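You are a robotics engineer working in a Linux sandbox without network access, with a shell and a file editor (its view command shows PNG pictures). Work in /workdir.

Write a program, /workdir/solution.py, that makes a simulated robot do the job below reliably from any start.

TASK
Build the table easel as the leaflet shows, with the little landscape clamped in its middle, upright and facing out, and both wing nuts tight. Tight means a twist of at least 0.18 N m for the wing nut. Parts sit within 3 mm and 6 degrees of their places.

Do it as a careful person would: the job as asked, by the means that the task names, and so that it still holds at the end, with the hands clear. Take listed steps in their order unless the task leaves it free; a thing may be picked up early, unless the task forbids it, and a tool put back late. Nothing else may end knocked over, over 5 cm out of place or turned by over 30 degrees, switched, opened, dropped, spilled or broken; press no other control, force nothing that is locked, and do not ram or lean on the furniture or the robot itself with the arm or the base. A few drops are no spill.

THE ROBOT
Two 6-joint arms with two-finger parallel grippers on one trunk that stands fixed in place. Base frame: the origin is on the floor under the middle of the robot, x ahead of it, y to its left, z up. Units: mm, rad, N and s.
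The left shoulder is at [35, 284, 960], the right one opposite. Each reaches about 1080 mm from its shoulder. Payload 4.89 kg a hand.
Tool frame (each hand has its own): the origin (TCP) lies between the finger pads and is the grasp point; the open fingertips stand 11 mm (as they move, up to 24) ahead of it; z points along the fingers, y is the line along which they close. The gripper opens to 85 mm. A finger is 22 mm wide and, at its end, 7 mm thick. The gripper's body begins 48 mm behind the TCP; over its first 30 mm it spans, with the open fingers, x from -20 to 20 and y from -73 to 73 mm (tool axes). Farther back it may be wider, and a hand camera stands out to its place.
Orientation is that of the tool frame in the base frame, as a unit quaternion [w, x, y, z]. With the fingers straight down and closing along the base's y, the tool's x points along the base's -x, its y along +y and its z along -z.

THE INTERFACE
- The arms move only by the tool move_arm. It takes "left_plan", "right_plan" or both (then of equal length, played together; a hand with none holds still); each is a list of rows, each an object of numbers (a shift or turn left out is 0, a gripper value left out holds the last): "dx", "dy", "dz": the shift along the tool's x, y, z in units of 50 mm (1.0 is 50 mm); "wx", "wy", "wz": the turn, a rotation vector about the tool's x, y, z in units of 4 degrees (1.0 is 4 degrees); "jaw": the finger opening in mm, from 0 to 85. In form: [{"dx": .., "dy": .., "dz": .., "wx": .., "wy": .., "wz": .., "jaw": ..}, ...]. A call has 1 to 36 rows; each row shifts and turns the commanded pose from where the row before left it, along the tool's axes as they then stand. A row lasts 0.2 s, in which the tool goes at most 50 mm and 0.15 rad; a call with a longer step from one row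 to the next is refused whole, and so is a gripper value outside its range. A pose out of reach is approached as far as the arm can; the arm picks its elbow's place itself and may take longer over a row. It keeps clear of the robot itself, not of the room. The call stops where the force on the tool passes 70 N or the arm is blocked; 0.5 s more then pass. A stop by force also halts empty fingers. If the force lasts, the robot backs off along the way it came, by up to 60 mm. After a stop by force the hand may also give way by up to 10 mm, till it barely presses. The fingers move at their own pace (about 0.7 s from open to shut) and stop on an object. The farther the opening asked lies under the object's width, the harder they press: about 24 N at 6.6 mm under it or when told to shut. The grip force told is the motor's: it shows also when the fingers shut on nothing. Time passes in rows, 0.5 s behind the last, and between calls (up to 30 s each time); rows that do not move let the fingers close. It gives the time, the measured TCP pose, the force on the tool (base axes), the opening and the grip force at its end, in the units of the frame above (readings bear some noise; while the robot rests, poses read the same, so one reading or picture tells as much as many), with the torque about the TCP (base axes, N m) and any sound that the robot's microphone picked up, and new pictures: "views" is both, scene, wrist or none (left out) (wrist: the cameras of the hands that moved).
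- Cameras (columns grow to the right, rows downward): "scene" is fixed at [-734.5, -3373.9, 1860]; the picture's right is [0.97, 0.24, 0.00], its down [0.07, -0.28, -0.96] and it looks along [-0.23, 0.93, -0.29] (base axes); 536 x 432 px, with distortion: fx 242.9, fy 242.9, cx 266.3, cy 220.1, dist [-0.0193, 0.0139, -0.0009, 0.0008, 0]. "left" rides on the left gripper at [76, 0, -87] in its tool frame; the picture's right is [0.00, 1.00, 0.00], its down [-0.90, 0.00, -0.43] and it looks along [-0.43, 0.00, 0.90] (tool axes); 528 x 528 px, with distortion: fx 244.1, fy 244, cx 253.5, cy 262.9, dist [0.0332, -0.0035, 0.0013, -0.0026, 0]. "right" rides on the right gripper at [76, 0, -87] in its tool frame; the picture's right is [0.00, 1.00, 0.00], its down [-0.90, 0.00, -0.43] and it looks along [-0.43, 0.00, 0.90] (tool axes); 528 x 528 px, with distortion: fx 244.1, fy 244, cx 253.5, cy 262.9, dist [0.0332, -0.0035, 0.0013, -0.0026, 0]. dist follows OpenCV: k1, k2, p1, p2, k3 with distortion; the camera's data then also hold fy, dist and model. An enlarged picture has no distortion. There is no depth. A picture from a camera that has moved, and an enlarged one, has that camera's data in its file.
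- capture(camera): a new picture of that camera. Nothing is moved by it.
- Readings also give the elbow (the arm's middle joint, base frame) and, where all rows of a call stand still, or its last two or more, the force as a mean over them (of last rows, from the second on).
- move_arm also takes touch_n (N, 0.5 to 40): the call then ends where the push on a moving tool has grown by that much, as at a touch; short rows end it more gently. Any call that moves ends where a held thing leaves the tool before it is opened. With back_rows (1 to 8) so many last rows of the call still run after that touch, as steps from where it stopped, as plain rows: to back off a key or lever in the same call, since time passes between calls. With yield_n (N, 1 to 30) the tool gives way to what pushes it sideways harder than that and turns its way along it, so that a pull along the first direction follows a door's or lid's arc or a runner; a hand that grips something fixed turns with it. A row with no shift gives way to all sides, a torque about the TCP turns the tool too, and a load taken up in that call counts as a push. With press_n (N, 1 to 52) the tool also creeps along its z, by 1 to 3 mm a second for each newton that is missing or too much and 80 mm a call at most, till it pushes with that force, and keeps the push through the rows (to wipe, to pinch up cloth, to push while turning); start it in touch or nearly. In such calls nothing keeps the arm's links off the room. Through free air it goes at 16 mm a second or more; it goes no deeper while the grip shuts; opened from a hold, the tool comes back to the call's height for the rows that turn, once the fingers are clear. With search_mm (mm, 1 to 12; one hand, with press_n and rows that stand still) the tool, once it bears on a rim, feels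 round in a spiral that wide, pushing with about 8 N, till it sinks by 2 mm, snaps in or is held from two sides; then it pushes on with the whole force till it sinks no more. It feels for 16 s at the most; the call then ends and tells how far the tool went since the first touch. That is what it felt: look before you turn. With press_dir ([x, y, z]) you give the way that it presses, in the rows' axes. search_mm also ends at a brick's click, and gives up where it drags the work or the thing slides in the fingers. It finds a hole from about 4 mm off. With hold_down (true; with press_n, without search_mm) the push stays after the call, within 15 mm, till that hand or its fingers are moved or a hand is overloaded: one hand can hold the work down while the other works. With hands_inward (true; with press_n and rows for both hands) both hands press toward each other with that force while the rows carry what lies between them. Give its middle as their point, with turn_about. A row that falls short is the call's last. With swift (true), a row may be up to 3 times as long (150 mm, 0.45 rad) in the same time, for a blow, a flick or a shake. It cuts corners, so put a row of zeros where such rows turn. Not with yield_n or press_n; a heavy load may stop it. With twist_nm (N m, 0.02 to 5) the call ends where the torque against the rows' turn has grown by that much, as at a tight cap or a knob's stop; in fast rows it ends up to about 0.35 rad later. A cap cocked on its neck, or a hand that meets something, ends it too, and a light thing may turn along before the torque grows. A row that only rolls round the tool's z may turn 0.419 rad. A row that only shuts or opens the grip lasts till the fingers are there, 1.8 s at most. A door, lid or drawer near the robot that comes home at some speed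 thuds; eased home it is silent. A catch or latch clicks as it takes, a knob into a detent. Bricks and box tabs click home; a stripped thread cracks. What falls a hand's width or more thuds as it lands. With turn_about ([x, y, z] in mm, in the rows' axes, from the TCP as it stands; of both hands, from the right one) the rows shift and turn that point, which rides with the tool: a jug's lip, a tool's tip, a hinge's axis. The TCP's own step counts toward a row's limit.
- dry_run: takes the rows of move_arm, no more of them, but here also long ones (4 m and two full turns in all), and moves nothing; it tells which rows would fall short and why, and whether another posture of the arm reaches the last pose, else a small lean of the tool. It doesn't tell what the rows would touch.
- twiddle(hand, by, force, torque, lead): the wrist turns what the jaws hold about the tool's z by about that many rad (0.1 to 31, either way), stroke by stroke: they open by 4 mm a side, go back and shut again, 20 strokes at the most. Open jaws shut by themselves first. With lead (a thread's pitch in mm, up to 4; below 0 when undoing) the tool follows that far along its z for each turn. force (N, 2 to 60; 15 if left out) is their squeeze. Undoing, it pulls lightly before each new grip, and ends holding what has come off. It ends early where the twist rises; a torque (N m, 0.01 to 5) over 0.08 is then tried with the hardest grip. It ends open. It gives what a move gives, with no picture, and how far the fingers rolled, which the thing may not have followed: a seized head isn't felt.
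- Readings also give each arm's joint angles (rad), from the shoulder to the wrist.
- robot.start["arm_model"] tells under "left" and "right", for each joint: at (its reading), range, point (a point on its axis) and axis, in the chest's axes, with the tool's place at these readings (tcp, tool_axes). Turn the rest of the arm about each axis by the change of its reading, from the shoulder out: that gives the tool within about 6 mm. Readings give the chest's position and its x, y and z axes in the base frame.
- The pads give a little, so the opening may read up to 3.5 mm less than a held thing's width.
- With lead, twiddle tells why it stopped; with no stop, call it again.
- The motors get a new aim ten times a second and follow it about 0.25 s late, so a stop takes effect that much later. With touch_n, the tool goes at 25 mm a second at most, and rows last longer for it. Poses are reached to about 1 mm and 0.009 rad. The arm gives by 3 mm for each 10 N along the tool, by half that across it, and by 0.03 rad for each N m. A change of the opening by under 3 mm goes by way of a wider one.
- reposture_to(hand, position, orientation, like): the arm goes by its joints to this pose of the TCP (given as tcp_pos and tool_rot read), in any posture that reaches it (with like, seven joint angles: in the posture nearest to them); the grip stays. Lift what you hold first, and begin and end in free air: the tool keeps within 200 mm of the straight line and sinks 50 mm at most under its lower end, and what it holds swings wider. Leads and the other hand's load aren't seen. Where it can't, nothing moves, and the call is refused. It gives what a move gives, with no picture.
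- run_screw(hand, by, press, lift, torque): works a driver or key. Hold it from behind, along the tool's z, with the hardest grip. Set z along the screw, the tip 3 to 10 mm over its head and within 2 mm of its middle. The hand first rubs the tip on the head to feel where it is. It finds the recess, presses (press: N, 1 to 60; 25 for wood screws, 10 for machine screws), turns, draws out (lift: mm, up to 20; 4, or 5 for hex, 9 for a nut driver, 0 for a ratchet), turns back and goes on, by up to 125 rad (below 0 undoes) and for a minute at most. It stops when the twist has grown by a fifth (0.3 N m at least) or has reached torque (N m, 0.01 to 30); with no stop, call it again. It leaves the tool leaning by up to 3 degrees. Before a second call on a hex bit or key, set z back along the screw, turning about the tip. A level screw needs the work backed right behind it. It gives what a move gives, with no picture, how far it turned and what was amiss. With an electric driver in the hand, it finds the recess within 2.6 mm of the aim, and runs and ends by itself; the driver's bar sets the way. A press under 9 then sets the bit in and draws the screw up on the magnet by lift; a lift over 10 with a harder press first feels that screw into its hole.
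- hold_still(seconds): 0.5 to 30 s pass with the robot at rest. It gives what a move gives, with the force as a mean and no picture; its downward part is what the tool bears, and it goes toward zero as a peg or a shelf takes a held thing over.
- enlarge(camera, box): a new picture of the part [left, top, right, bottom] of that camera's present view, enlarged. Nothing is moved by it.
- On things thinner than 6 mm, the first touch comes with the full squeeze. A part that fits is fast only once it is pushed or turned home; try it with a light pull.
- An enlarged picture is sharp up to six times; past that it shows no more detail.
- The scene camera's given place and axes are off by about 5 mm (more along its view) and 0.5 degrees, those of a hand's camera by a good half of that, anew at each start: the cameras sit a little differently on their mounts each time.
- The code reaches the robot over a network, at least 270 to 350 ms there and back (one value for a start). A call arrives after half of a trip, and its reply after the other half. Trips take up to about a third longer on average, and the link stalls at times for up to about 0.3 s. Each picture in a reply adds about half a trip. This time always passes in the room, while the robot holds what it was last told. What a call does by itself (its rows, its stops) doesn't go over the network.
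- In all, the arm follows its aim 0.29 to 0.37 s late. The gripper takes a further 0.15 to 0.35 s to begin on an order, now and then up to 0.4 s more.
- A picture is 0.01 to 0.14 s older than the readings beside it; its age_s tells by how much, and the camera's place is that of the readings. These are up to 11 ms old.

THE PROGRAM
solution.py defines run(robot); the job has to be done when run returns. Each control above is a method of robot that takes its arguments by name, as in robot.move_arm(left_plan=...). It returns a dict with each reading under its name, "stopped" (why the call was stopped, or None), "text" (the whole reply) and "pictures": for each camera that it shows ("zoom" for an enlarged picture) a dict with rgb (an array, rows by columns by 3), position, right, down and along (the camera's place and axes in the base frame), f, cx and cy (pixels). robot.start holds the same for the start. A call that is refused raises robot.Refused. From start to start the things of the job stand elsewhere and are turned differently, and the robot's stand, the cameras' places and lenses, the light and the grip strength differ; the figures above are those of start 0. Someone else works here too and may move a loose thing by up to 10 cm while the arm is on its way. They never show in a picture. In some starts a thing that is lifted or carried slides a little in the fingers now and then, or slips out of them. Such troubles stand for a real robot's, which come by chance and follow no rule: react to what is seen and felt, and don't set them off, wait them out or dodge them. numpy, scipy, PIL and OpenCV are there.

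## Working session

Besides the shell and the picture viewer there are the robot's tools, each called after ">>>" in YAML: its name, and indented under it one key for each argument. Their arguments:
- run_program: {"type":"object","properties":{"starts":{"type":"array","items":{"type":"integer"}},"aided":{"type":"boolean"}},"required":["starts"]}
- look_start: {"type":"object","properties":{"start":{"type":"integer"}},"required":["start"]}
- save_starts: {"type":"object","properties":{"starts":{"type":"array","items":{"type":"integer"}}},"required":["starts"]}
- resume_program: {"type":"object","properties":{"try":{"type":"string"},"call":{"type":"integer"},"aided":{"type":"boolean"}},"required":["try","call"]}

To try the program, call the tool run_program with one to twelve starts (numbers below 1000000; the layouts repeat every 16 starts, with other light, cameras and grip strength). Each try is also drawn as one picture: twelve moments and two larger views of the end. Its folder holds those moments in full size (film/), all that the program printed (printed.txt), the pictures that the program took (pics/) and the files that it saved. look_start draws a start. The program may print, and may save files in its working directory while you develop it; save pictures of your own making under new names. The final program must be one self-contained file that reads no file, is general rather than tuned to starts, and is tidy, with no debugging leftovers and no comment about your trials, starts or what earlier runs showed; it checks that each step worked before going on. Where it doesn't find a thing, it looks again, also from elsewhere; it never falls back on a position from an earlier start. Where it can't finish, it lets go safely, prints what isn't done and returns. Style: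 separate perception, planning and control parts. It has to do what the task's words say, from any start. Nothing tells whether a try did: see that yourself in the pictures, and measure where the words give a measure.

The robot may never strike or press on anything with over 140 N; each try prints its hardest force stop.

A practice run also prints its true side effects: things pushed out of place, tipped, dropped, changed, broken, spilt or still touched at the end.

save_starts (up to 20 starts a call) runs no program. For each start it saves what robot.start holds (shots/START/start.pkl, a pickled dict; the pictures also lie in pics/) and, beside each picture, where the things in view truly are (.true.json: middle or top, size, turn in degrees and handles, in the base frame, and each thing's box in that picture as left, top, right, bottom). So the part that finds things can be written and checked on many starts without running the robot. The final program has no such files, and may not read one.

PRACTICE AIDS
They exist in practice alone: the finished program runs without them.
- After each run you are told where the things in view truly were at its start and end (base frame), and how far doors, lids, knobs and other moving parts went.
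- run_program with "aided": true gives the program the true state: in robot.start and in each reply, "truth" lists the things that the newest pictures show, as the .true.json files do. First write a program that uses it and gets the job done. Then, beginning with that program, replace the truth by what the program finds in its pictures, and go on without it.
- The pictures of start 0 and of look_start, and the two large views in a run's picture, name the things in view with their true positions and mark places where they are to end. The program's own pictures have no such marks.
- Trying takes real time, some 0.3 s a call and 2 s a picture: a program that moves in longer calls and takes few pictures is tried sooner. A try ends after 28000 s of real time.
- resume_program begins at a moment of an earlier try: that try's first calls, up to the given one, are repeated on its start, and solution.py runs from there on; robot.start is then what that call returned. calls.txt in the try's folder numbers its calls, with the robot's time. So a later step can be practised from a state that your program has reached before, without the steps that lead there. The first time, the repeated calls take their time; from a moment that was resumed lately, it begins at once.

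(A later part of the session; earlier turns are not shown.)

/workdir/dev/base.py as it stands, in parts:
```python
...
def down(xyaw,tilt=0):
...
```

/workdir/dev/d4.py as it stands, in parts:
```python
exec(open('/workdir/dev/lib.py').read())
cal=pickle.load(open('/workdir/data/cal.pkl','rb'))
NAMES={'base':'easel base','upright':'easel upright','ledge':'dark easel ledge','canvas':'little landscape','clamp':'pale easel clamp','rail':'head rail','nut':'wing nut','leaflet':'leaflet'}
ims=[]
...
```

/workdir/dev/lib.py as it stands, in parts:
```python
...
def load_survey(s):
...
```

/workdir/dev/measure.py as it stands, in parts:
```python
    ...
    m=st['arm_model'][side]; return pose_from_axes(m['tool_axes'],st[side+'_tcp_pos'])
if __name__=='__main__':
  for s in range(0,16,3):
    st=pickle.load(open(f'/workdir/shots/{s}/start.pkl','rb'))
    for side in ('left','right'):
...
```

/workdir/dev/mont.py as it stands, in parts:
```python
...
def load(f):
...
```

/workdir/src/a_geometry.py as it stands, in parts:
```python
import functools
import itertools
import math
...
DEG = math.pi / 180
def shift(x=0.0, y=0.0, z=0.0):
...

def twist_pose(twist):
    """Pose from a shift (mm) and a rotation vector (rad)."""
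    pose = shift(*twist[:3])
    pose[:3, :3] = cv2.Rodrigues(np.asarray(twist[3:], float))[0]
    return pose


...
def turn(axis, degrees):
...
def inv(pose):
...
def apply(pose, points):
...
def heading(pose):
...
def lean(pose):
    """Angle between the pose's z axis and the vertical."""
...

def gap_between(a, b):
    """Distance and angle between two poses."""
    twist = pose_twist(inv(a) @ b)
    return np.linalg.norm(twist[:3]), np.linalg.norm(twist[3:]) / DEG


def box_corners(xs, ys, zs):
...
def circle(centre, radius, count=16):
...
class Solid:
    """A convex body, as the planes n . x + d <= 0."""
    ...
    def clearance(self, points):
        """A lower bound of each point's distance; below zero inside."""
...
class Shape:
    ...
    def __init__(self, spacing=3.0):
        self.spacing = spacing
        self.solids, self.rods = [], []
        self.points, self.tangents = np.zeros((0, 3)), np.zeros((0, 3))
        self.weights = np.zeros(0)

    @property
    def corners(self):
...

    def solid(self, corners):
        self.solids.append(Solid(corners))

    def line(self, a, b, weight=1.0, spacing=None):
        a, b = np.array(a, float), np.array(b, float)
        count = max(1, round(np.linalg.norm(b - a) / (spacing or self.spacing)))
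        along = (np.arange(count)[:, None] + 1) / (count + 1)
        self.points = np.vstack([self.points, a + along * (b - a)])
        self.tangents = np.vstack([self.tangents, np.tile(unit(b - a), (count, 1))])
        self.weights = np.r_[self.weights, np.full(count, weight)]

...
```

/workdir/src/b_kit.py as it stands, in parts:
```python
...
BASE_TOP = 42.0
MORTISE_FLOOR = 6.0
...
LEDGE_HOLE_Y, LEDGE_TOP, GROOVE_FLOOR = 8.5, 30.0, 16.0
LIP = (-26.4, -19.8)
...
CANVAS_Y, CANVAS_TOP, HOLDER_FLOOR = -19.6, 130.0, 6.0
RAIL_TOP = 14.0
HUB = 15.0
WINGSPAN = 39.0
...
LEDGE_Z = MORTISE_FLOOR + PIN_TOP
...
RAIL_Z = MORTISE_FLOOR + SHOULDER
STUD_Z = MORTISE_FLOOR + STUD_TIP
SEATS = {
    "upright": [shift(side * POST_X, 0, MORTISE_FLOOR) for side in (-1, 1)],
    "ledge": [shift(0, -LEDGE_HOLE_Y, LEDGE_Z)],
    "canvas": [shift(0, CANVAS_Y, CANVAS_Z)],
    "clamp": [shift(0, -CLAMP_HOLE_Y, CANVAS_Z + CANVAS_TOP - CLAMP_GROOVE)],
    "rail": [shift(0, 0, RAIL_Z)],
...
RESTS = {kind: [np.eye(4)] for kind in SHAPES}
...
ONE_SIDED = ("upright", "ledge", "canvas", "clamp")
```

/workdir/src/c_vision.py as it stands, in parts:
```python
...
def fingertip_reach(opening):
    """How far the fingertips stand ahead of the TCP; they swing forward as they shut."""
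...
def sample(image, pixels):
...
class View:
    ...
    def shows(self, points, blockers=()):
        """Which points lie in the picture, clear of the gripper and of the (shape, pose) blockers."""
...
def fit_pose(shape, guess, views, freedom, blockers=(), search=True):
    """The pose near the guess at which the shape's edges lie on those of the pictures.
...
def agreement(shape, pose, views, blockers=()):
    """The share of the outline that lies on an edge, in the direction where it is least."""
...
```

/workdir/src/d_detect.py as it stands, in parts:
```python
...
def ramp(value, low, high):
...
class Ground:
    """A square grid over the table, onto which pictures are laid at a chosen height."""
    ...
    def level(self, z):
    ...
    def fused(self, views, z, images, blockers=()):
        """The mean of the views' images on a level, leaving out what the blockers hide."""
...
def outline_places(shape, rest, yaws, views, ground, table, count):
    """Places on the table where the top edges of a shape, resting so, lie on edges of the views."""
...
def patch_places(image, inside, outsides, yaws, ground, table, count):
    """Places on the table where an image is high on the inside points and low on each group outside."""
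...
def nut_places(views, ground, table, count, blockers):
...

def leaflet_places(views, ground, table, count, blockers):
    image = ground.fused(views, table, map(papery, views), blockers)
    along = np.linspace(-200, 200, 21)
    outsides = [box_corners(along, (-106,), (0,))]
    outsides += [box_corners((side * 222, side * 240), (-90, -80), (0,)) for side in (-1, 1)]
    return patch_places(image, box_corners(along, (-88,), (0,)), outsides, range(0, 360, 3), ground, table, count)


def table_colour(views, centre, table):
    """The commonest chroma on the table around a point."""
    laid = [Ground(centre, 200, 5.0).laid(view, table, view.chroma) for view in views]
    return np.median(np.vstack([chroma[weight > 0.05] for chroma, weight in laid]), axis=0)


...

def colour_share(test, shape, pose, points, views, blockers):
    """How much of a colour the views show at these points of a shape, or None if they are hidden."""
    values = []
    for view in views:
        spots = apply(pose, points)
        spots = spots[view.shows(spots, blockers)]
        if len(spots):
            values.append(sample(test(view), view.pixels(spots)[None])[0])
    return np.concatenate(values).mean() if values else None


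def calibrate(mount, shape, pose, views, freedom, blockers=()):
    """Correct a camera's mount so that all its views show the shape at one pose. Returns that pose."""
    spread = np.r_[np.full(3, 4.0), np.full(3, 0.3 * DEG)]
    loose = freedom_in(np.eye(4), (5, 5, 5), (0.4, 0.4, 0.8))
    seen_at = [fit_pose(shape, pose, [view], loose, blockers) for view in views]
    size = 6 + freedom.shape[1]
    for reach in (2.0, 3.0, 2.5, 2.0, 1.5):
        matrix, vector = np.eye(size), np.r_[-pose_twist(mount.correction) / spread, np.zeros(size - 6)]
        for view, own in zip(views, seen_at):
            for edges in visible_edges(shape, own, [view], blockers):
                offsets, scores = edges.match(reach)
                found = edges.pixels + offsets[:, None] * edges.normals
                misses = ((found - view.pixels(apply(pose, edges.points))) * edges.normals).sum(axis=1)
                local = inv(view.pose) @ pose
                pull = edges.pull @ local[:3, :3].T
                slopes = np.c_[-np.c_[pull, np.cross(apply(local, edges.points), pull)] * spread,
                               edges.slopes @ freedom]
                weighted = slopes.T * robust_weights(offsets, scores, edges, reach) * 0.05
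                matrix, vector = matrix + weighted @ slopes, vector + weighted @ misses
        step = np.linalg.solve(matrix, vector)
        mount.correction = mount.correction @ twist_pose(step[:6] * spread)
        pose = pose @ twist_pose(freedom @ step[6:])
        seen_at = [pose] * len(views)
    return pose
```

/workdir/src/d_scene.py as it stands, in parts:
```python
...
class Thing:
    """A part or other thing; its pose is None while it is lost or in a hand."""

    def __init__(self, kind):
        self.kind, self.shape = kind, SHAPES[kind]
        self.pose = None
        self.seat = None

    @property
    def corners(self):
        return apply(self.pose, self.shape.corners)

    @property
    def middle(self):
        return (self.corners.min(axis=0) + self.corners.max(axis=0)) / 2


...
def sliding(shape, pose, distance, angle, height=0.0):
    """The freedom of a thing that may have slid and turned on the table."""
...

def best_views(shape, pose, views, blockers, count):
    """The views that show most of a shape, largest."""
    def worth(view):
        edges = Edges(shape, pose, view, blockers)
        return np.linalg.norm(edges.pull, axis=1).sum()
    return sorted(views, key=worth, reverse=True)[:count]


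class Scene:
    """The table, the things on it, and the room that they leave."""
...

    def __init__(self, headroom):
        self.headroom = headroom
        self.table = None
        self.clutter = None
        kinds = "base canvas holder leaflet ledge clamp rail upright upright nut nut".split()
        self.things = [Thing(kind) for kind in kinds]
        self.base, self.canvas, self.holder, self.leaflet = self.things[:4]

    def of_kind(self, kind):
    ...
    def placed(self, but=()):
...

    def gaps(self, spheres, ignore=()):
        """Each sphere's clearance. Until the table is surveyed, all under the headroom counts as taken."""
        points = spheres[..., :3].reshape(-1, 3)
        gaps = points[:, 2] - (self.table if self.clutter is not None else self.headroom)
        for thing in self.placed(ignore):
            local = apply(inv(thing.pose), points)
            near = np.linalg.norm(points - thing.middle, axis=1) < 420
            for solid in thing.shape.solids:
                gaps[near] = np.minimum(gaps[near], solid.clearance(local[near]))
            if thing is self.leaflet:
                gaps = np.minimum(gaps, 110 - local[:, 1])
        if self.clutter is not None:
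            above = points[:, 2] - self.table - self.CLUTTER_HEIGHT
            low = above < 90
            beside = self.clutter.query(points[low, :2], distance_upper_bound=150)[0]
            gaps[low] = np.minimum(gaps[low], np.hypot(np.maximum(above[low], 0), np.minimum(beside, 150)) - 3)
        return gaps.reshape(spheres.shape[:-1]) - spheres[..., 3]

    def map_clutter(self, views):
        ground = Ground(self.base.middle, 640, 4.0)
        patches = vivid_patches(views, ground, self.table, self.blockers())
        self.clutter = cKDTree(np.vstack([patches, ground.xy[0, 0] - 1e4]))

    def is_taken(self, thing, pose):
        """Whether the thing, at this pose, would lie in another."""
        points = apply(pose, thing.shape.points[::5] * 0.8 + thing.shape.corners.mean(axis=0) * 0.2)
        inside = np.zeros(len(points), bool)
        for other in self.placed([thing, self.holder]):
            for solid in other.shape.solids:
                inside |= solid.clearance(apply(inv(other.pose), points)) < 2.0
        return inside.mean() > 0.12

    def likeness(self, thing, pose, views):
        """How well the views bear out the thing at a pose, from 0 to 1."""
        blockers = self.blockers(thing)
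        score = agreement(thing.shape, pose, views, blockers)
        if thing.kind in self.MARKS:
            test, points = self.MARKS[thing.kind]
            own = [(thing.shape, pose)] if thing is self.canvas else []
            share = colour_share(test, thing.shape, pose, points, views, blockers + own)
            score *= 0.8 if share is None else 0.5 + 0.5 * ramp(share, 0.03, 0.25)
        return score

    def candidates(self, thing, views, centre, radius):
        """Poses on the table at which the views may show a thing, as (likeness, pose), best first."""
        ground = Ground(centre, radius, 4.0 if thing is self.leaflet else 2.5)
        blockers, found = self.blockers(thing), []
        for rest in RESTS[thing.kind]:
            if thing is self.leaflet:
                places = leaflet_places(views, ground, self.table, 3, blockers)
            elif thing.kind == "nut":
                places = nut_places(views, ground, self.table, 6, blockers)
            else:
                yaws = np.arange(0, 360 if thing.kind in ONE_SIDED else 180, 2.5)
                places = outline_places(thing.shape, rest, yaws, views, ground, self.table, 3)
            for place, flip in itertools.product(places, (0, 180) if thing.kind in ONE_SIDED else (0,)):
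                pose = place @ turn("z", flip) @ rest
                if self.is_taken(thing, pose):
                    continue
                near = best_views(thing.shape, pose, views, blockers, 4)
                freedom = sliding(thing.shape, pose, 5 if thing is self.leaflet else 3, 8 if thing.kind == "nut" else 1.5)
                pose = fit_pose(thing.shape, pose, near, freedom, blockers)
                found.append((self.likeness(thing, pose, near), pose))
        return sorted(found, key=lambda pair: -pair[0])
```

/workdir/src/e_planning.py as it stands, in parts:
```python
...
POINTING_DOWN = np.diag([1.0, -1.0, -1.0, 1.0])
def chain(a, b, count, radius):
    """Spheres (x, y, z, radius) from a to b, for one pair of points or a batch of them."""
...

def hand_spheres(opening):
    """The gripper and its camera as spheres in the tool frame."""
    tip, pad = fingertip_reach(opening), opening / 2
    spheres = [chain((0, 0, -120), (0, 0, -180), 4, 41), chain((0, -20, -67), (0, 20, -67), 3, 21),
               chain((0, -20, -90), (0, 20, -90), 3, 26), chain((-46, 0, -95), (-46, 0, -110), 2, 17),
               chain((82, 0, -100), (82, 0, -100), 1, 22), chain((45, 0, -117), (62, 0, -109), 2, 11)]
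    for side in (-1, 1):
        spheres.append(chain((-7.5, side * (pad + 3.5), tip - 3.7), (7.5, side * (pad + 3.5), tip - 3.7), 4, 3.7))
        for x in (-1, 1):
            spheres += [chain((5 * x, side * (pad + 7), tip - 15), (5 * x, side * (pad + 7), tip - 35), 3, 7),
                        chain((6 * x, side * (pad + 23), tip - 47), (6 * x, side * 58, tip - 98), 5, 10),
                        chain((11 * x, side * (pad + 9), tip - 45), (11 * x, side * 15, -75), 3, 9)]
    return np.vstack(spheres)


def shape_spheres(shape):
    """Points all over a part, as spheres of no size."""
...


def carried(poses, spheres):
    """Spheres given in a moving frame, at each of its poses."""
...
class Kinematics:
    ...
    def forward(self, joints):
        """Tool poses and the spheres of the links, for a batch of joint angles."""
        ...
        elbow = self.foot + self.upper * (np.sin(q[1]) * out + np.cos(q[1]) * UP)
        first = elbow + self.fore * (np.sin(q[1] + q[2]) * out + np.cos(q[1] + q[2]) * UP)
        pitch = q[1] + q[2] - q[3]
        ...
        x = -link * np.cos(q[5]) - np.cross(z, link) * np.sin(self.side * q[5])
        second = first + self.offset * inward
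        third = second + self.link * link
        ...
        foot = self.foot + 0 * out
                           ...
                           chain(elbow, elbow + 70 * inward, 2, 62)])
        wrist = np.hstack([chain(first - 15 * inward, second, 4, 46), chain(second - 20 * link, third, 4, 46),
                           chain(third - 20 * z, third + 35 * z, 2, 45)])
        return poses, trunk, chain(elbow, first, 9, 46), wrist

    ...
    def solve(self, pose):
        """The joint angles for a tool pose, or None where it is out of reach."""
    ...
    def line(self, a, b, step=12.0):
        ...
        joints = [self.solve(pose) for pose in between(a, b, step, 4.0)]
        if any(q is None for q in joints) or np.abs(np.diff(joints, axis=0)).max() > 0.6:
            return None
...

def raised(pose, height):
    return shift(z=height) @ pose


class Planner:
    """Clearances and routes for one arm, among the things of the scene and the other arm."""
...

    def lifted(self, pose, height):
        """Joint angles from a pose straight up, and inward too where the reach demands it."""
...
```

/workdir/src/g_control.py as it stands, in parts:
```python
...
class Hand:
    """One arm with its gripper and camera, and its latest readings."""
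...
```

View /workdir/pics/t.png

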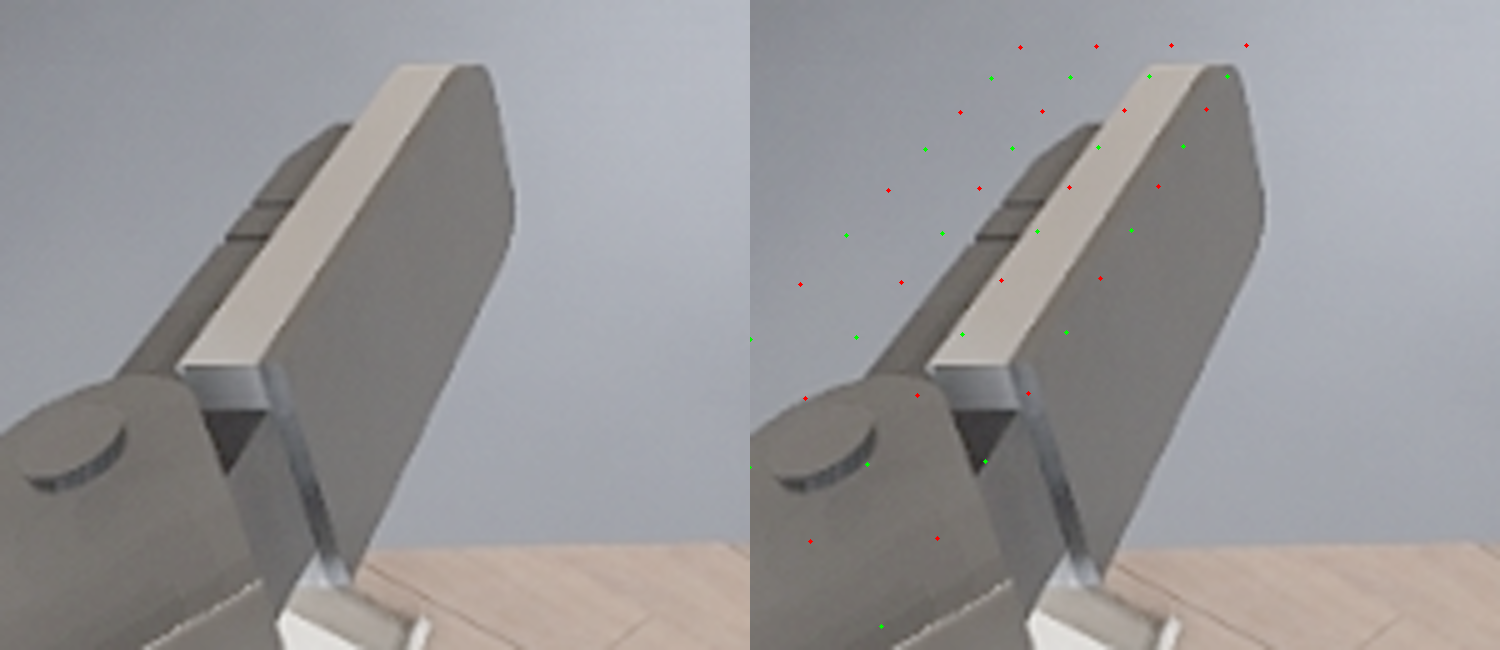

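```bash
cd /workdir && python3 - <<'EOF'
p='/workdir/src/d_detect.py'; s=open(p).read()
old=s[s.index('def leaflet_places'):s.index('def table_colour')]
s=s.replace(old,'''def leaflet_places(views, ground, table, count, blockers):
    image = ground.fused(views, table, map(papery, views), blockers)
    along = np.linspace(-200, 200, 21)
    front = box_corners(along, (-106,), (0,))
    outsides = [np.vstack([front[::2], box_corners((-240, -222, 222, 240), (-90, -80), (0,))]), front]
    inside = box_corners(along, (-88, -62), (0,))
    return patch_places(image, inside, outsides, range(0, 360, 3), ground, table, count)


''')
old=s[s.index('def colour_share'):s.index('def calibrate')]
s=s.replace(old,'''def colour_share(test, pose, points, views, blockers):
    """How much of a colour the views show at these points of a thing, or None if they hardly show them."""
    total = weights = 0.0
    for view in views:
        spots = apply(pose, points)
        pixels = view.pixels(spots[view.shows(spots, blockers)])
        if len(pixels) > 2:
            breadth = np.linalg.svd(pixels - pixels.mean(axis=0), compute_uv=False).min()
            total, weights = total + breadth * sample(test(view), pixels[None]).mean(), weights + breadth
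    return total / weights if weights > 0.02 * np.linalg.norm(np.ptp(points, axis=0)) else None


''')
open(p,'w').write(s)
p='/workdir/src/d_scene.py'; s=open(p).read()
old=s[s.index('    MARKS ='):s.index('    def __init__(self, headroom)')]
s=s.replace(old,'''    LIKE = 0.62
    MARKS = {"upright": (brassy, 0.25, box_corners((-1, 1), (-1, 1), (250, 256, 262))),
             "nut": (brassy, 0.25, np.vstack([circle((0, 0, 10.8), 5.5, 6), box_corners((-13, 13), (0,), (12, 15))])),
             "canvas": (painted, 0.25, box_corners((-60, -20, 20, 60), (-8.2,), (40, 70, 100))),
             "leaflet": (papery, 0.7, np.array([(x, 0.362 * z - 97, z) for x in range(-190, 200, 38)
                                                for z in (15, 90, 165, 240)]))}

''')
old=s[s.index('    def likeness'):]
s=s.replace(old,'''    def likeness(self, thing, pose, views):
        """How well the views bear out the thing at a pose, from 0 to 1: by its edges, and its colour if it tells."""
        blockers = self.blockers(thing)
        score = agreement(thing.shape, pose, best_views(thing.shape, pose, views, blockers), blockers)
        if thing is self.leaflet:
            score = min(1.0, 1.6 * score)
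        if thing.kind in self.MARKS:
            test, full, points = self.MARKS[thing.kind]
            opaque = [(thing.shape, pose)] if thing in (self.canvas, self.leaflet) else []
            share = colour_share(test, pose, points, views, blockers + opaque)
            score *= 0.8 if share is None else 0.5 + 0.5 * ramp(share, 0.4 * full, full)
        return score

    def places(self, thing, rest, views, centre, radius):
        blockers = self.blockers(thing)
        if thing is self.leaflet:
            return leaflet_places(views, Ground(centre, radius + 100, 4.0), self.table, 4, blockers)
        if thing.kind == "nut":
            return nut_places(views, Ground(centre, radius), self.table, 7, blockers)
        yaws = np.arange(0, 360 if thing.kind in ONE_SIDED else 180, 2.5)
        places = outline_places(thing.shape, rest, yaws, views, Ground(centre, radius), self.table, 3)
        return places + [place @ turn("z", 180) for place in places if thing.kind in ONE_SIDED]

    def candidates(self, thing, views, centre, radius):
        """Poses on the table at which the views may show a thing, as (likeness, pose), best first."""
        blockers, found = self.blockers(thing), []
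        distance, angle = {"nut": (3, 8), "leaflet": (10, 1.5)}.get(thing.kind, (3, 1.5))
        for rest in RESTS[thing.kind]:
            for place in self.places(thing, rest, views, centre, radius):
                pose = place @ rest
                if not self.is_taken(thing, pose):
                    pose = fit_pose(thing.shape, pose, best_views(thing.shape, pose, views, blockers),
                                    sliding(thing.shape, pose, distance, angle), blockers)
                    found.append((self.likeness(thing, pose, views), pose))
        return sorted(found, key=lambda pair: -pair[0])

    def find(self, things, views, centre, radius):
        """Look for the lost ones of these things. Returns those that are still lost."""
        for kind in dict.fromkeys(thing.kind for thing in things if thing.pose is None):
            lost = [thing for thing in things if thing.kind == kind and thing.pose is None]
            for likeness, pose in self.candidates(lost[0], views, centre, radius):
                if lost and likeness > self.LIKE and not self.is_taken(lost[0], pose):
                    self.put(lost.pop(0), pose)
        return [thing for thing in things if thing.pose is None]

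    def put(self, thing, pose):
        """Note where a loose thing lies. The canvas's holder is under it until it is first taken out."""
        thing.pose = pose
        if thing is self.canvas and not self.holder_empty:
            self.holder.pose = raised(pose, -HOLDER_FLOOR)
''')
s=s.replace("def best_views(shape, pose, views, blockers, count):","def best_views(shape, pose, views, blockers, count=4):")
s=s.replace("    return sorted(views, key=worth, reverse=True)[:count]","    return sorted(views, key=worth, reverse=True)[:count] if len(views) > count else views")
s=s.replace("        self.clutter = None\n","        self.clutter = None\n        self.holder_empty = False\n")
open(p,'w').write(s)
p='/workdir/src/e_planning.py'; s=open(p).read()
s=s.replace('''def raised(pose, height):
    return shift(z=height) @ pose


''','')
open(p,'w').write(s)
p='/workdir/src/a_geometry.py'; s=open(p).read()
s=s.replace('''def twist_pose(twist):''','''def raised(pose, height):
    return shift(z=height) @ pose


def twist_pose(twist):''')
open(p,'w').write(s)
EOF
cat > src/f_grips.py <<'EOF'


# ======================================================================================
# Planning, part 2: grips, and which hand takes a part where.
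# ======================================================================================

Grip = collections.namedtuple("Grip", "pose width opening cost mounts")
Carry = collections.namedtuple("Carry", "cost planner grip goal seat")

STANDOFF = 45.0    # how far back along its fingers a hand stands before and after a grip
LIFT = 40.0        # how far a part is lifted straight up before it is carried

# How high over its seat each part must be to be clear of the easel, and how far in front it is brought down.
ENTRY = {"upright": BASE_TOP - MORTISE_FLOOR, "ledge": STUD_Z - LEDGE_Z, "canvas": LEDGE_TOP - GROOVE_FLOOR,
         "clamp": STUD_Z - SEATS["clamp"][0][2, 3], "rail": STUD_Z - RAIL_Z, "nut": STUD_Z - RAIL_Z - RAIL_TOP}
IN_FRONT = {"canvas": 28.0}


def grips_from_above(frame, width, plays, offsets, tilts, cost=0.0, best_tilt=0, flips=(0, 180), mounts=True):
    """Grips that close along the frame's y, with the fingertips down to the frame's origin."""
    grips = []
    for flip, tilt, offset, play in itertools.product(flips, tilts, offsets, plays):
        height = 6 * math.cos(tilt * DEG) + 10 * abs(math.sin(tilt * DEG))
        pose = (frame @ shift(offset, 0, height) @ turn("z", flip) @ POINTING_DOWN @ turn("y", tilt)
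                @ shift(z=6 - fingertip_reach(width)))
        price = cost + abs(tilt - best_tilt) / 12 + abs(offset) / 15 + (plays[0] - play) / 10
        grips.append(Grip(pose, width, width + play, price, mounts and (mounts != "straight" or tilt == 0)))
    return grips


def upright_grips():
    """Slanted grips on a lying upright, with the camera toward its foot."""
    grips = []
    for side in (0, 180):
        frame = turn("z", side) @ shift(0, -5, 112) @ turn("x", -90) @ turn("z", 90)
        grips += grips_from_above(frame, 20, (16, 8), (0, -30, 20), (45, 35, 25), best_tilt=40, flips=(0,))
    return grips


GRIPS = {
    "upright": upright_grips(),
    "ledge": grips_from_above(shift(0, sum(LIP) / 2, GROOVE_FLOOR + 2), LIP[1] - LIP[0], (5.5,), (0,), (0,))
    + grips_from_above(shift(z=5), 53, (14, 8), (0, -25, 25), (0, -20, 20, -40, 40), mounts=False),
    "canvas": grips_from_above(shift(z=CANVAS_TOP - 26), 16, (16,), (0, -20, 20, -40, 40), (0, -15, 15, -30, 30, -45, 45)),
    "clamp": grips_from_above(shift(z=5), 53, (14, 8), (0, -12, 12), (0, -12, 12, -30, 30)),
    "rail": grips_from_above(shift(z=2), 24, (16, 8), (0, -12, 12), (0, -15, 15, -30, 30)),
    "nut": grips_from_above(shift(z=1.8), HUB, (14, 8), (0,), (0, -12, 12, -25, 25), mounts="straight")
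    + grips_from_above(shift(z=7) @ turn("z", 90), WINGSPAN, (14,), (0,), (0, -12, 12, -25, 25), 2.0, mounts=False),
}


def hover_pose(kind, seat):
    return raised(seat, ENTRY[kind] + 6)


def staging_pose(kind, seat):
    return hover_pose(kind, seat) @ shift(y=-IN_FRONT.get(kind, 0.0))


def turned_seats(kind, seat):
    """The poses of a part that come to the same thing in its seat."""
    yaws = {"upright": (0, 180), "rail": (0, 180), "nut": range(0, 360, 30)}.get(kind, (0,))
    return [seat @ turn("z", yaw) for yaw in yaws]


class Chooser:
    """Weighs the ways in which the hands could bring a part to its seat."""

    def __init__(self, scene, planners):
        self.scene, self.planners = scene, planners

    def path_cost(self, planner, poses, opening, ignore, load=None):
        """The cost of straight moves through these tool poses: less for more room and an easier posture."""
        paths = [planner.arm.line(a, b, 9.0) for a, b in zip(poses, poses[1:])]
        if any(path is None for path in paths):
            return math.inf
        joints = np.vstack(paths)
        room = planner.clearance(joints, opening, load, ignore + ["table"], other_aside=True).min()
        if room < 2.0 or planner.lowest(joints, opening) < self.scene.table - 0.5:
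            return math.inf
        slack = np.minimum(joints - planner.arm.limits[:, 0], planner.arm.limits[:, 1] - joints).min()
        return 4 * ramp(room, 14.0, 2.0) ** 2 + 3 * ramp(slack, 0.25, 0.0)

    def pick_cost(self, planner, thing, pose, grip):
        """The cost of taking the thing up from a pose, or of setting it down there."""
        tool = pose @ grip.pose
        if planner.arm.solve(tool) is None or pose_slant(tool) > 62 or abs(tool[2, 1]) > 0.1:
            return math.inf
        ignore = [thing, self.scene.holder] if thing is self.scene.canvas else [thing]
        cost = self.path_cost(planner, [tool @ shift(z=-STANDOFF), tool], grip.opening, ignore)
        if cost < math.inf:
            cost += self.path_cost(planner, [tool, raised(tool, LIFT)], grip.width, ignore) / 3
        return cost + grip.cost

    def mount_cost(self, planner, thing, seat, grip):
        """The cost of bringing the thing down into its seat and of letting go there."""
        tool = seat @ grip.pose
        joints = planner.arm.solve(tool)
        if not grip.mounts or joints is None:
            return math.inf
        poses = [pose @ grip.pose for pose in (staging_pose(thing.kind, seat), hover_pose(thing.kind, seat), seat)]
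        cost = self.path_cost(planner, poses, grip.width, [thing])
        if thing.kind == "nut" and cost < math.inf:
            stroke = [tool @ turn("z", angle) for angle in (0, 100, 200)]
            cost += self.path_cost(planner, stroke, 60.0, [thing] + self.scene.of_kind("upright")
                                   + self.scene.of_kind("rail"))
        elif cost < math.inf:
            cost += self.path_cost(planner, [tool, tool @ shift(z=-STANDOFF)], grip.opening, [thing]) / 2
        return cost

    def hand_cost(self, planner):
        return 0.0 if planner.hand.calibrated else 3.0

    def mountings(self, thing, seat):
        """For each hand and grip that can mount the thing, its cheapest way."""
        ways = []
        for planner, grip in itertools.product(self.planners, GRIPS[thing.kind]):
            cost, goal = min(((self.mount_cost(planner, thing, goal, grip), goal)
                              for goal in turned_seats(thing.kind, seat)), key=first)
            if cost < math.inf:
                ways.append(Carry(cost + self.hand_cost(planner), planner, grip, goal, seat))
        return ways

    def best_pick(self, thing, pose, ways):
        """The cheapest of these ways for a thing at a pose, or None."""
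        best = None
        for way in sorted(ways, key=lambda way: way.cost + way.grip.cost):
            if best and way.cost + way.grip.cost >= best.cost:
                break
            cost = way.cost + self.pick_cost(way.planner, thing, pose, way.grip)
            if cost < (best.cost if best else math.inf):
                best = way._replace(cost=cost)
        return best

    def free_places(self, thing, spots):
        """Poses at these spots of the table, turned in several ways, that leave room around the thing."""
        points = shape_spheres(thing.shape)
        places = [shift(*spot[:2], self.scene.table) @ turn("z", yaw) @ self.scene.rest_of(thing)
                  for spot in spots for yaw in range(0, 360, 30)]
        rooms = self.scene.gaps(carried(np.array(places), points), [thing, "table"]).min(axis=1)
        return [place for place, room in zip(places, rooms) if room > 15 and self.scene.supports(thing, place)]

    def relay(self, thing, ways, spots):
        """A move of the thing to a free place on the table from where it can be mounted, or None."""
        picks = [Carry(self.pick_cost(planner, thing, thing.pose, grip) + self.hand_cost(planner), planner, grip, None, None)
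                 for planner, grip in itertools.product(self.planners, GRIPS[thing.kind])]
        picks = sorted((pick for pick in picks if pick.cost < math.inf), key=first)[:8]
        best = None
        for place in self.free_places(thing, spots) if picks else ():
            onward = self.best_pick(thing, place, ways)
            if onward and (best is None or onward.cost + picks[0].cost < best.cost):
                way = self.best_pick(thing, place, [pick._replace(cost=pick.cost - pick.grip.cost) for pick in picks])
                if way and (best is None or way.cost + onward.cost < best.cost):
                    best = way._replace(cost=way.cost + onward.cost, goal=place)
        return best

    def choose(self, thing, seat):
        """The next carry of a thing: into its seat if a hand can do that, else to a better place. Or None."""
        ways = self.mountings(thing, seat)
        direct = self.best_pick(thing, thing.pose, ways)
        if ways and (direct is None or direct.cost > min(way.cost + way.grip.cost for way in ways) + 8):
            relay = self.relay(thing, ways, self.scene.spots())
            if relay and (direct is None or relay.cost + 4 < direct.cost):
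                return relay
        return direct
EOF
python3 - <<'EOF'
p='/workdir/src/a_geometry.py'; s=open(p).read()
s=s.replace("import functools\n","import collections\nimport functools\n")
s=s.replace('''def gap_between(a, b):''','''def pose_slant(tool):
    """Angle between the fingers and straight down."""
    return 180 - lean(tool)


def first(pair):
    return pair[0]


def gap_between(a, b):''')
open(p,'w').write(s)
p='/workdir/src/e_planning.py'; s=open(p).read()
s=s.replace('''        first = elbow + self.fore''','''        start = elbow + self.fore''').replace("second = first + self.offset","second = start + self.offset").replace("chain(first - 15 * inward","chain(start - 15 * inward").replace("chain(elbow, first, 9, 46)","chain(elbow, start, 9, 46)")
s=s.replace('''    def lifted(self, pose, height):''','''    def lowest(self, joints, opening):
        """The height of the lowest point of the hand and wrist."""
        poses, _, _, wrist = self.arm.forward(joints)
        spheres = np.hstack([carried(poses, hand_spheres(opening)), wrist])
        return (spheres[..., 2] - spheres[..., 3]).min()

    def lifted(self, pose, height):''')
s=s.replace("def hand_spheres(opening):","@functools.lru_cache(maxsize=64)\ndef hand_spheres(opening):").replace("def shape_spheres(shape):","@functools.lru_cache(maxsize=None)\ndef shape_spheres(shape):")
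s=s.replace('''        if any(q is None for q in joints) or np.abs(np.diff(joints, axis=0)).max() > 0.6:''','''        if any(q is None for q in joints) or np.abs(np.diff(joints, axis=0)).max() > 0.5:''')
open(p,'w').write(s)
p='/workdir/src/d_scene.py'; s=open(p).read()
old=s[s.index('    def gaps'):s.index('    def map_clutter')]
s=s.replace(old,'''    def gaps(self, spheres, ignore=()):
        """Each sphere's clearance. Until the table is surveyed, all under the headroom counts as taken."""
        points = spheres[..., :3].reshape(-1, 3)
        gaps = points[:, 2] - (self.table if self.clutter is not None else self.headroom)
        if "table" in ignore:
            gaps += 1000
        for thing in self.placed(ignore):
            local = apply(inv(thing.pose), points)
            near = (np.maximum(thing.shape.low - local, local - thing.shape.high) < 90).all(axis=1)
            for solid in thing.shape.solids if near.any() else ():
                gaps[near] = np.minimum(gaps[near], solid.clearance(local[near]))
            if thing is self.leaflet:
                gaps = np.minimum(gaps, 110 - local[:, 1])
        if self.clutter is not None:
            above = points[:, 2] - self.table - self.CLUTTER_HEIGHT
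            low = above < 90
            beside = self.clutter.query(points[low, :2], distance_upper_bound=90)[0]
            gaps[low] = np.minimum(gaps[low], np.hypot(np.maximum(above[low], 0), beside) - 2)
        return gaps.reshape(spheres.shape[:-1]) - spheres[..., 3]

    def rest_of(self, thing):
        """Of the ways in which a thing may rest on the bare table, the one nearest to its pose."""
        rest = max(RESTS[thing.kind], key=lambda rest: rest[2, :3] @ thing.pose[2, :3])
        return raised(rest, -HOLDER_FLOOR) if thing is self.canvas else rest

    def mark_ground(self):
        """Note the patch of the table that the things have shown to be there."""
        corners = np.vstack([thing.corners for thing in self.placed([self.leaflet])])[:, :2]
        self.patch = ConvexHull(corners).equations

    def supports(self, thing, pose):
        return (apply(pose, thing.shape.corners)[:, :2] @ self.patch[:, :2].T + self.patch[:, 2] < 8).all()

    def spots(self):
        """Points of the patch with the most room around them, some way apart."""
        points = Ground(self.base.middle, 450, 15.0).level(self.table + 10).reshape(-1, 3)
        rooms = np.minimum(self.gaps(np.c_[points, 0 * points[:, 0]], ["table"]),
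                           20 - (points[:, :2] @ self.patch[:, :2].T + self.patch[:, 2]).max(axis=1))
        spots = []
        for k in np.argsort(-rooms):
            if rooms[k] > 30 and len(spots) < 10 and all(np.linalg.norm(points[k] - spot) > 55 for spot in spots):
                spots.append(points[k])
        return spots

''')
s=s.replace("        self.clutter = None\n","        self.clutter = self.patch = None\n")
open(p,'w').write(s)
p='/workdir/src/a_geometry.py'; s=open(p).read()
old=s[s.index('    @property\n    def corners'):s.index('    def line(self, a, b, weight')]
s=s.replace(old,'''    def solid(self, corners):
        self.solids.append(Solid(corners))
        self.corners = np.vstack([solid.corners for solid in self.solids])
        self.low, self.high = self.corners.min(axis=0), self.corners.max(axis=0)

''')
s=s.replace("        self.weights = np.zeros(0)\n","        self.weights = np.zeros(0)\n        self.corners = self.low = self.high = None\n")
open(p,'w').write(s)
EOF
cat > dev/p1.py <<'EOF'
exec(open('/workdir/dev/lib.py').read())
NAMES={'base':'easel base','upright':'easel upright','ledge':'dark easel ledge','canvas':'little landscape','clamp':'pale easel clamp','rail':'head rail','nut':'wing nut','leaflet':'leaflet'}
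cal=pickle.load(open('/workdir/data/cal.pkl','rb'))
import os
def scene_of(s):
    f=f'/workdir/data/scene{s}.pkl'
    sc=Scene(1000)
    if not os.path.exists(f):
        d,m,w,z=load_survey(s); m.correction=cal[s][0]; base=cal[s][1]; m.table_colour=table_colour(w,base[:3,3],720)
        sc.table=base[2,3]; sc.base.pose=base
        lost=sc.find([t for t in sc.things if t.kind!='holder'],w,base[:3,3],520); sc.map_clutter(w)
        print('lost',[t.kind for t in lost],'leaflet',sc.leaflet.pose[:3,3],heading(sc.leaflet.pose),'canvas',heading(sc.canvas.pose))
        pickle.dump((sc.table,[t.pose for t in sc.things],sc.clutter),open(f,'wb'))
    sc.table,poses,sc.clutter=pickle.load(open(f,'rb'))
    for t,p in zip(sc.things,poses): t.pose=p
    sc.mark_ground(); return sc
class R: pass
def rig(s,sc):
    r=R(); r.start=pickle.load(open(f'/workdir/shots/{s}/start.pkl','rb'))
    hands=[Hand(r,'left'),Hand(r,'right')]; hands[1].calibrated=True
    return [Planner(hands[0],hands[1],sc),Planner(hands[1],hands[0],sc)]
if __name__=='__main__':
  for s in map(int,sys.argv[1:]):
    for flip in (0,180):
        sc=scene_of(s); pl=rig(s,sc); ch=Chooser(sc,pl); t0=time.time()
        base=sc.base.pose
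        if (base[:3,1]@sc.leaflet.pose[:3,1]<0): base=base@turn('z',180)
        base=base@turn('z',flip)
        print(s,flip,end=': ')
        for kind in ('upright','ledge','canvas','clamp','rail','nut'):
            for th,seat in zip(sc.of_kind(kind),SEATS[kind]):
                for k in range(3):
                    c=ch.choose(th,base@seat)
                    if c is None: print(kind[:3].upper(),'NONE',end=' | '); break
                    tool=th.pose@c.grip.pose
                    print(kind[:3],c.planner.hand.side[0],'%.1f'%c.cost,'t%.0f'%pose_slant(tool),'RELAY' if c.seat is None else '',end='| ')
                    c.planner.hand.calibrated=True
                    th.pose=c.goal
                    if c.seat is not None: break
                th.pose=base@seat; th.seat=seat
        print(round(time.time()-t0))
EOF
export OMP_NUM_THREADS=1; python3 dev/p1.py 0 1 2 3 4 5 6 > /tmp/a.txt 2>&1 & python3 dev/p1.py 7 8 9 10 11 12 13 > /tmp/b.txt 2>&1; wait; cat /tmp/a.txt /tmp/b.txt
```

```text
lost [] leaflet [886.68 231.   720.05] -46.93974993143223 canvas -56.09918789415893
0 0: upr r 1.8 t35 | upr r 1.2 t25 | led r 5.4 t0 | can r 5.1 t15 | cla r 0.6 t0 | rai r 0.0 t0 | NUT NONE | NUT NONE | 8
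0 180: upr r 1.8 t35 | upr r 0.4 t45 | led r 5.4 t0 | can r 5.1 t15 | cla r 0.6 t0 | rai r 0.0 t0 | NUT NONE | NUT NONE | 8
lost [] leaflet [898.8  239.93 720.36] -39.1439197997373 canvas -41.806668242109836
1 0: upr r 3.2 t35 | upr l 3.4 t45 | led l 5.4 t0 | can r 0.4 t0 | cla r 0.6 t0 | rai r 0.0 t0 | NUT NONE | NUT NONE | 8
1 180: upr r 3.2 t35 | upr r 1.2 t25 | led r 5.4 t0 | can r 0.4 t0 | cla r 0.6 t0 | rai r 0.0 t0 | NUT NONE | NUT NONE | 8
lost [] leaflet [ 731.44 -429.35  720.06] -97.94495165916229 canvas -86.10263562708228
2 0: upr l 7.2 t45 | upr r 8.7 t45 | led r 9.4 t0 | can r 0.4 t0 | cla r 1.4 t0 | rai r 0.3 t0 | NUT NONE | NUT NONE | 4
2 180: upr r 9.8 t45 | upr l 5.0 t45 | led r 9.4 t0 | can r 0.4 t0 | cla r 1.4 t0 | rai r 0.3 t0 | NUT NONE | NUT NONE | 6
lost [] leaflet [ 757.67 -453.91  719.09] -90.69522541377088 canvas -72.26252085285155
3 0: upr r 3.4 t45 | upr r 1.8 t45 | led r 9.2 t0 | can r 0.4 t0 | cla r 0.6 t0 | rai r 0.2 t0 | NUT NONE | NUT NONE | 6
3 180: upr r 1.3 t45 | upr r 3.4 t45 | led r 9.2 t0 | can r 0.4 t0 | cla r 0.6 t0 | rai r 0.2 t0 | NUT NONE | NUT NONE | 4
lost [] leaflet [868.75 290.1  719.8 ] -45.02560481974416 canvas -31.5507306586434
4 0: upr r 0.4 t45 | upr l 3.4 t45 | led l 5.4 t0 | can r 3.3 t15 | cla r 1.8 t12 | rai r 1.2 t0 | NUT NONE | NUT NONE | 6
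4 180: upr l 3.4 t45 | upr l 0.4 t45 | led l 5.4 t0 | can r 4.2 t0 | cla r 1.4 t0 | rai r 1.2 t0 | NUT NONE | NUT NONE | 7
lost [] leaflet [916.6  261.95 720.17] -46.699395294804255 canvas -55.65099465529677
5 0: upr r 0.4 t35 | upr l 3.4 t45 | led r 5.4 t0 | can r 3.6 t30 RELAY| can r 0.4 t0 | cla r 0.6 t0 | rai r 0.0 t0 | NUT NONE | NUT NONE | 13
5 180: upr r 0.4 t35 | upr r 1.2 t25 | led r 5.4 t0 | can r 3.6 t30 RELAY| can r 0.4 t0 | cla r 0.6 t0 | rai r 0.0 t0 | NUT NONE | NUT NONE | 13
lost [] leaflet [906.36 209.19 719.82] -57.26420085923096 canvas -26.49096976946018
6 0: upr r 1.2 t25 | upr r 1.2 t25 | led r 5.4 t0 | can r 3.3 t15 | cla r 0.6 t0 | rai r 0.0 t0 | NUT NONE | NUT NONE | 14
6 180: upr r 1.2 t25 | upr r 0.4 t35 | led r 5.4 t0 | can r 3.3 t15 | cla r 0.6 t0 | rai r 0.0 t0 | NUT NONE | NUT NONE | 13
lost [] leaflet [908.76 180.24 719.63] -37.55300774686533 canvas -43.65264115986233
7 0: upr r 5.1 t25 | upr l 3.4 t45 | led r 5.4 t0 | can r 6.0 t15 | cla r 0.6 t0 | rai r 0.0 t0 | NUT NONE | NUT NONE | 8
7 180: upr r 5.1 t25 | upr r 1.2 t25 | led r 5.4 t0 | can r 6.0 t15 | cla r 0.6 t0 | rai r 0.0 t0 | NUT NONE | NUT NONE | 10
lost [] leaflet [ 775.74 -478.66  719.72] -77.63684111765818 canvas -88.91479433859249
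8 0: upr r 11.1 t35 RELAY| upr r 7.0 t45 | UPR NONE | led r 7.8 t0 | can r 0.4 t0 | cla r 0.6 t0 | rai r 0.0 t0 | NUT NONE | NUT NONE | 6
8 180: upr r 7.6 t45 | UPR NONE | led r 7.8 t0 | can r 0.4 t0 | cla r 0.6 t0 | rai r 0.0 t0 | NUT NONE | NUT NONE | 5
lost [] leaflet [874.5  175.78 720.22] -44.98617534239553 canvas -39.47068636693728
9 0: upr r 1.5 t35 | upr r 0.4 t35 | led r 5.4 t0 | can r 2.9 t30 RELAY| can r 0.4 t0 | cla r 1.4 t0 | rai r 0.0 t0 | NUT NONE | NUT NONE | 9
9 180: upr r 1.5 t35 | upr r 0.4 t35 | led r 5.4 t0 | can r 2.9 t30 RELAY| can r 0.4 t0 | cla r 0.6 t0 | rai r 0.0 t0 | NUT NONE | NUT NONE | 11
lost [] leaflet [903.41 213.11 720.42] -42.15476927547612 canvas -37.79894171702159
10 0: upr r 1.9 t35 | upr l 3.4 t35 | led r 5.4 t0 | can l 4.3 t15 RELAY| can r 0.4 t0 | cla r 0.6 t0 | rai r 0.0 t0 | NUT NONE | NUT NONE | 10
10 180: upr r 1.9 t35 | upr r 3.1 t25 | led r 5.4 t0 | can r 4.4 t15 RELAY| can r 0.4 t0 | cla r 0.6 t0 | rai r 0.0 t0 | NUT NONE | NUT NONE | 11
lost [] leaflet [ 764.96 -543.92  720.37] -90.84698745178905 canvas -80.07061143724277
11 0: UPR NONE | upr r 2.9 t45 | led l 12.3 t40 RELAY| led r 5.4 t0 | can r 0.4 t0 | cla r 0.6 t0 | rai r 0.0 t0 | NUT NONE | NUT NONE | 7
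11 180: UPR NONE | upr r 4.6 t45 | led l 12.3 t40 RELAY| led r 5.4 t0 | can r 0.4 t0 | cla r 0.6 t0 | rai r 0.0 t0 | NUT NONE | NUT NONE | 6
lost [] leaflet [915.56 225.08 720.13] -46.7644310927845 canvas -48.35176563880323
12 0: upr r 4.2 t25 | upr l 3.4 t35 | led r 5.4 t0 | can l 2.9 t30 RELAY| can r 0.4 t0 | cla r 0.6 t0 | rai r 0.0 t0 | NUT NONE | NUT NONE | 11
12 180: upr r 4.2 t25 | upr r 3.0 t25 | led r 5.4 t0 | can l 5.9 t30 RELAY| can l 0.4 t0 | cla r 0.6 t0 | rai r 0.0 t0 | NUT NONE | NUT NONE | 12
lost [] leaflet [877.24 244.43 720.19] -40.04355363974079 canvas -32.70255307056114
13 0: upr r 1.3 t25 | upr r 0.4 t45 | led r 5.4 t0 | can r 2.9 t30 RELAY| can r 0.4 t0 | cla r 0.6 t0 | rai r 1.0 t0 | NUT NONE | NUT NONE | 14
13 180: upr r 1.8 t35 | upr r 0.4 t45 | led r 5.4 t0 | can r 2.9 t30 RELAY| can r 0.4 t0 | cla r 0.6 t0 | rai r 1.0 t0 | NUT NONE | NUT NONE | 13
```

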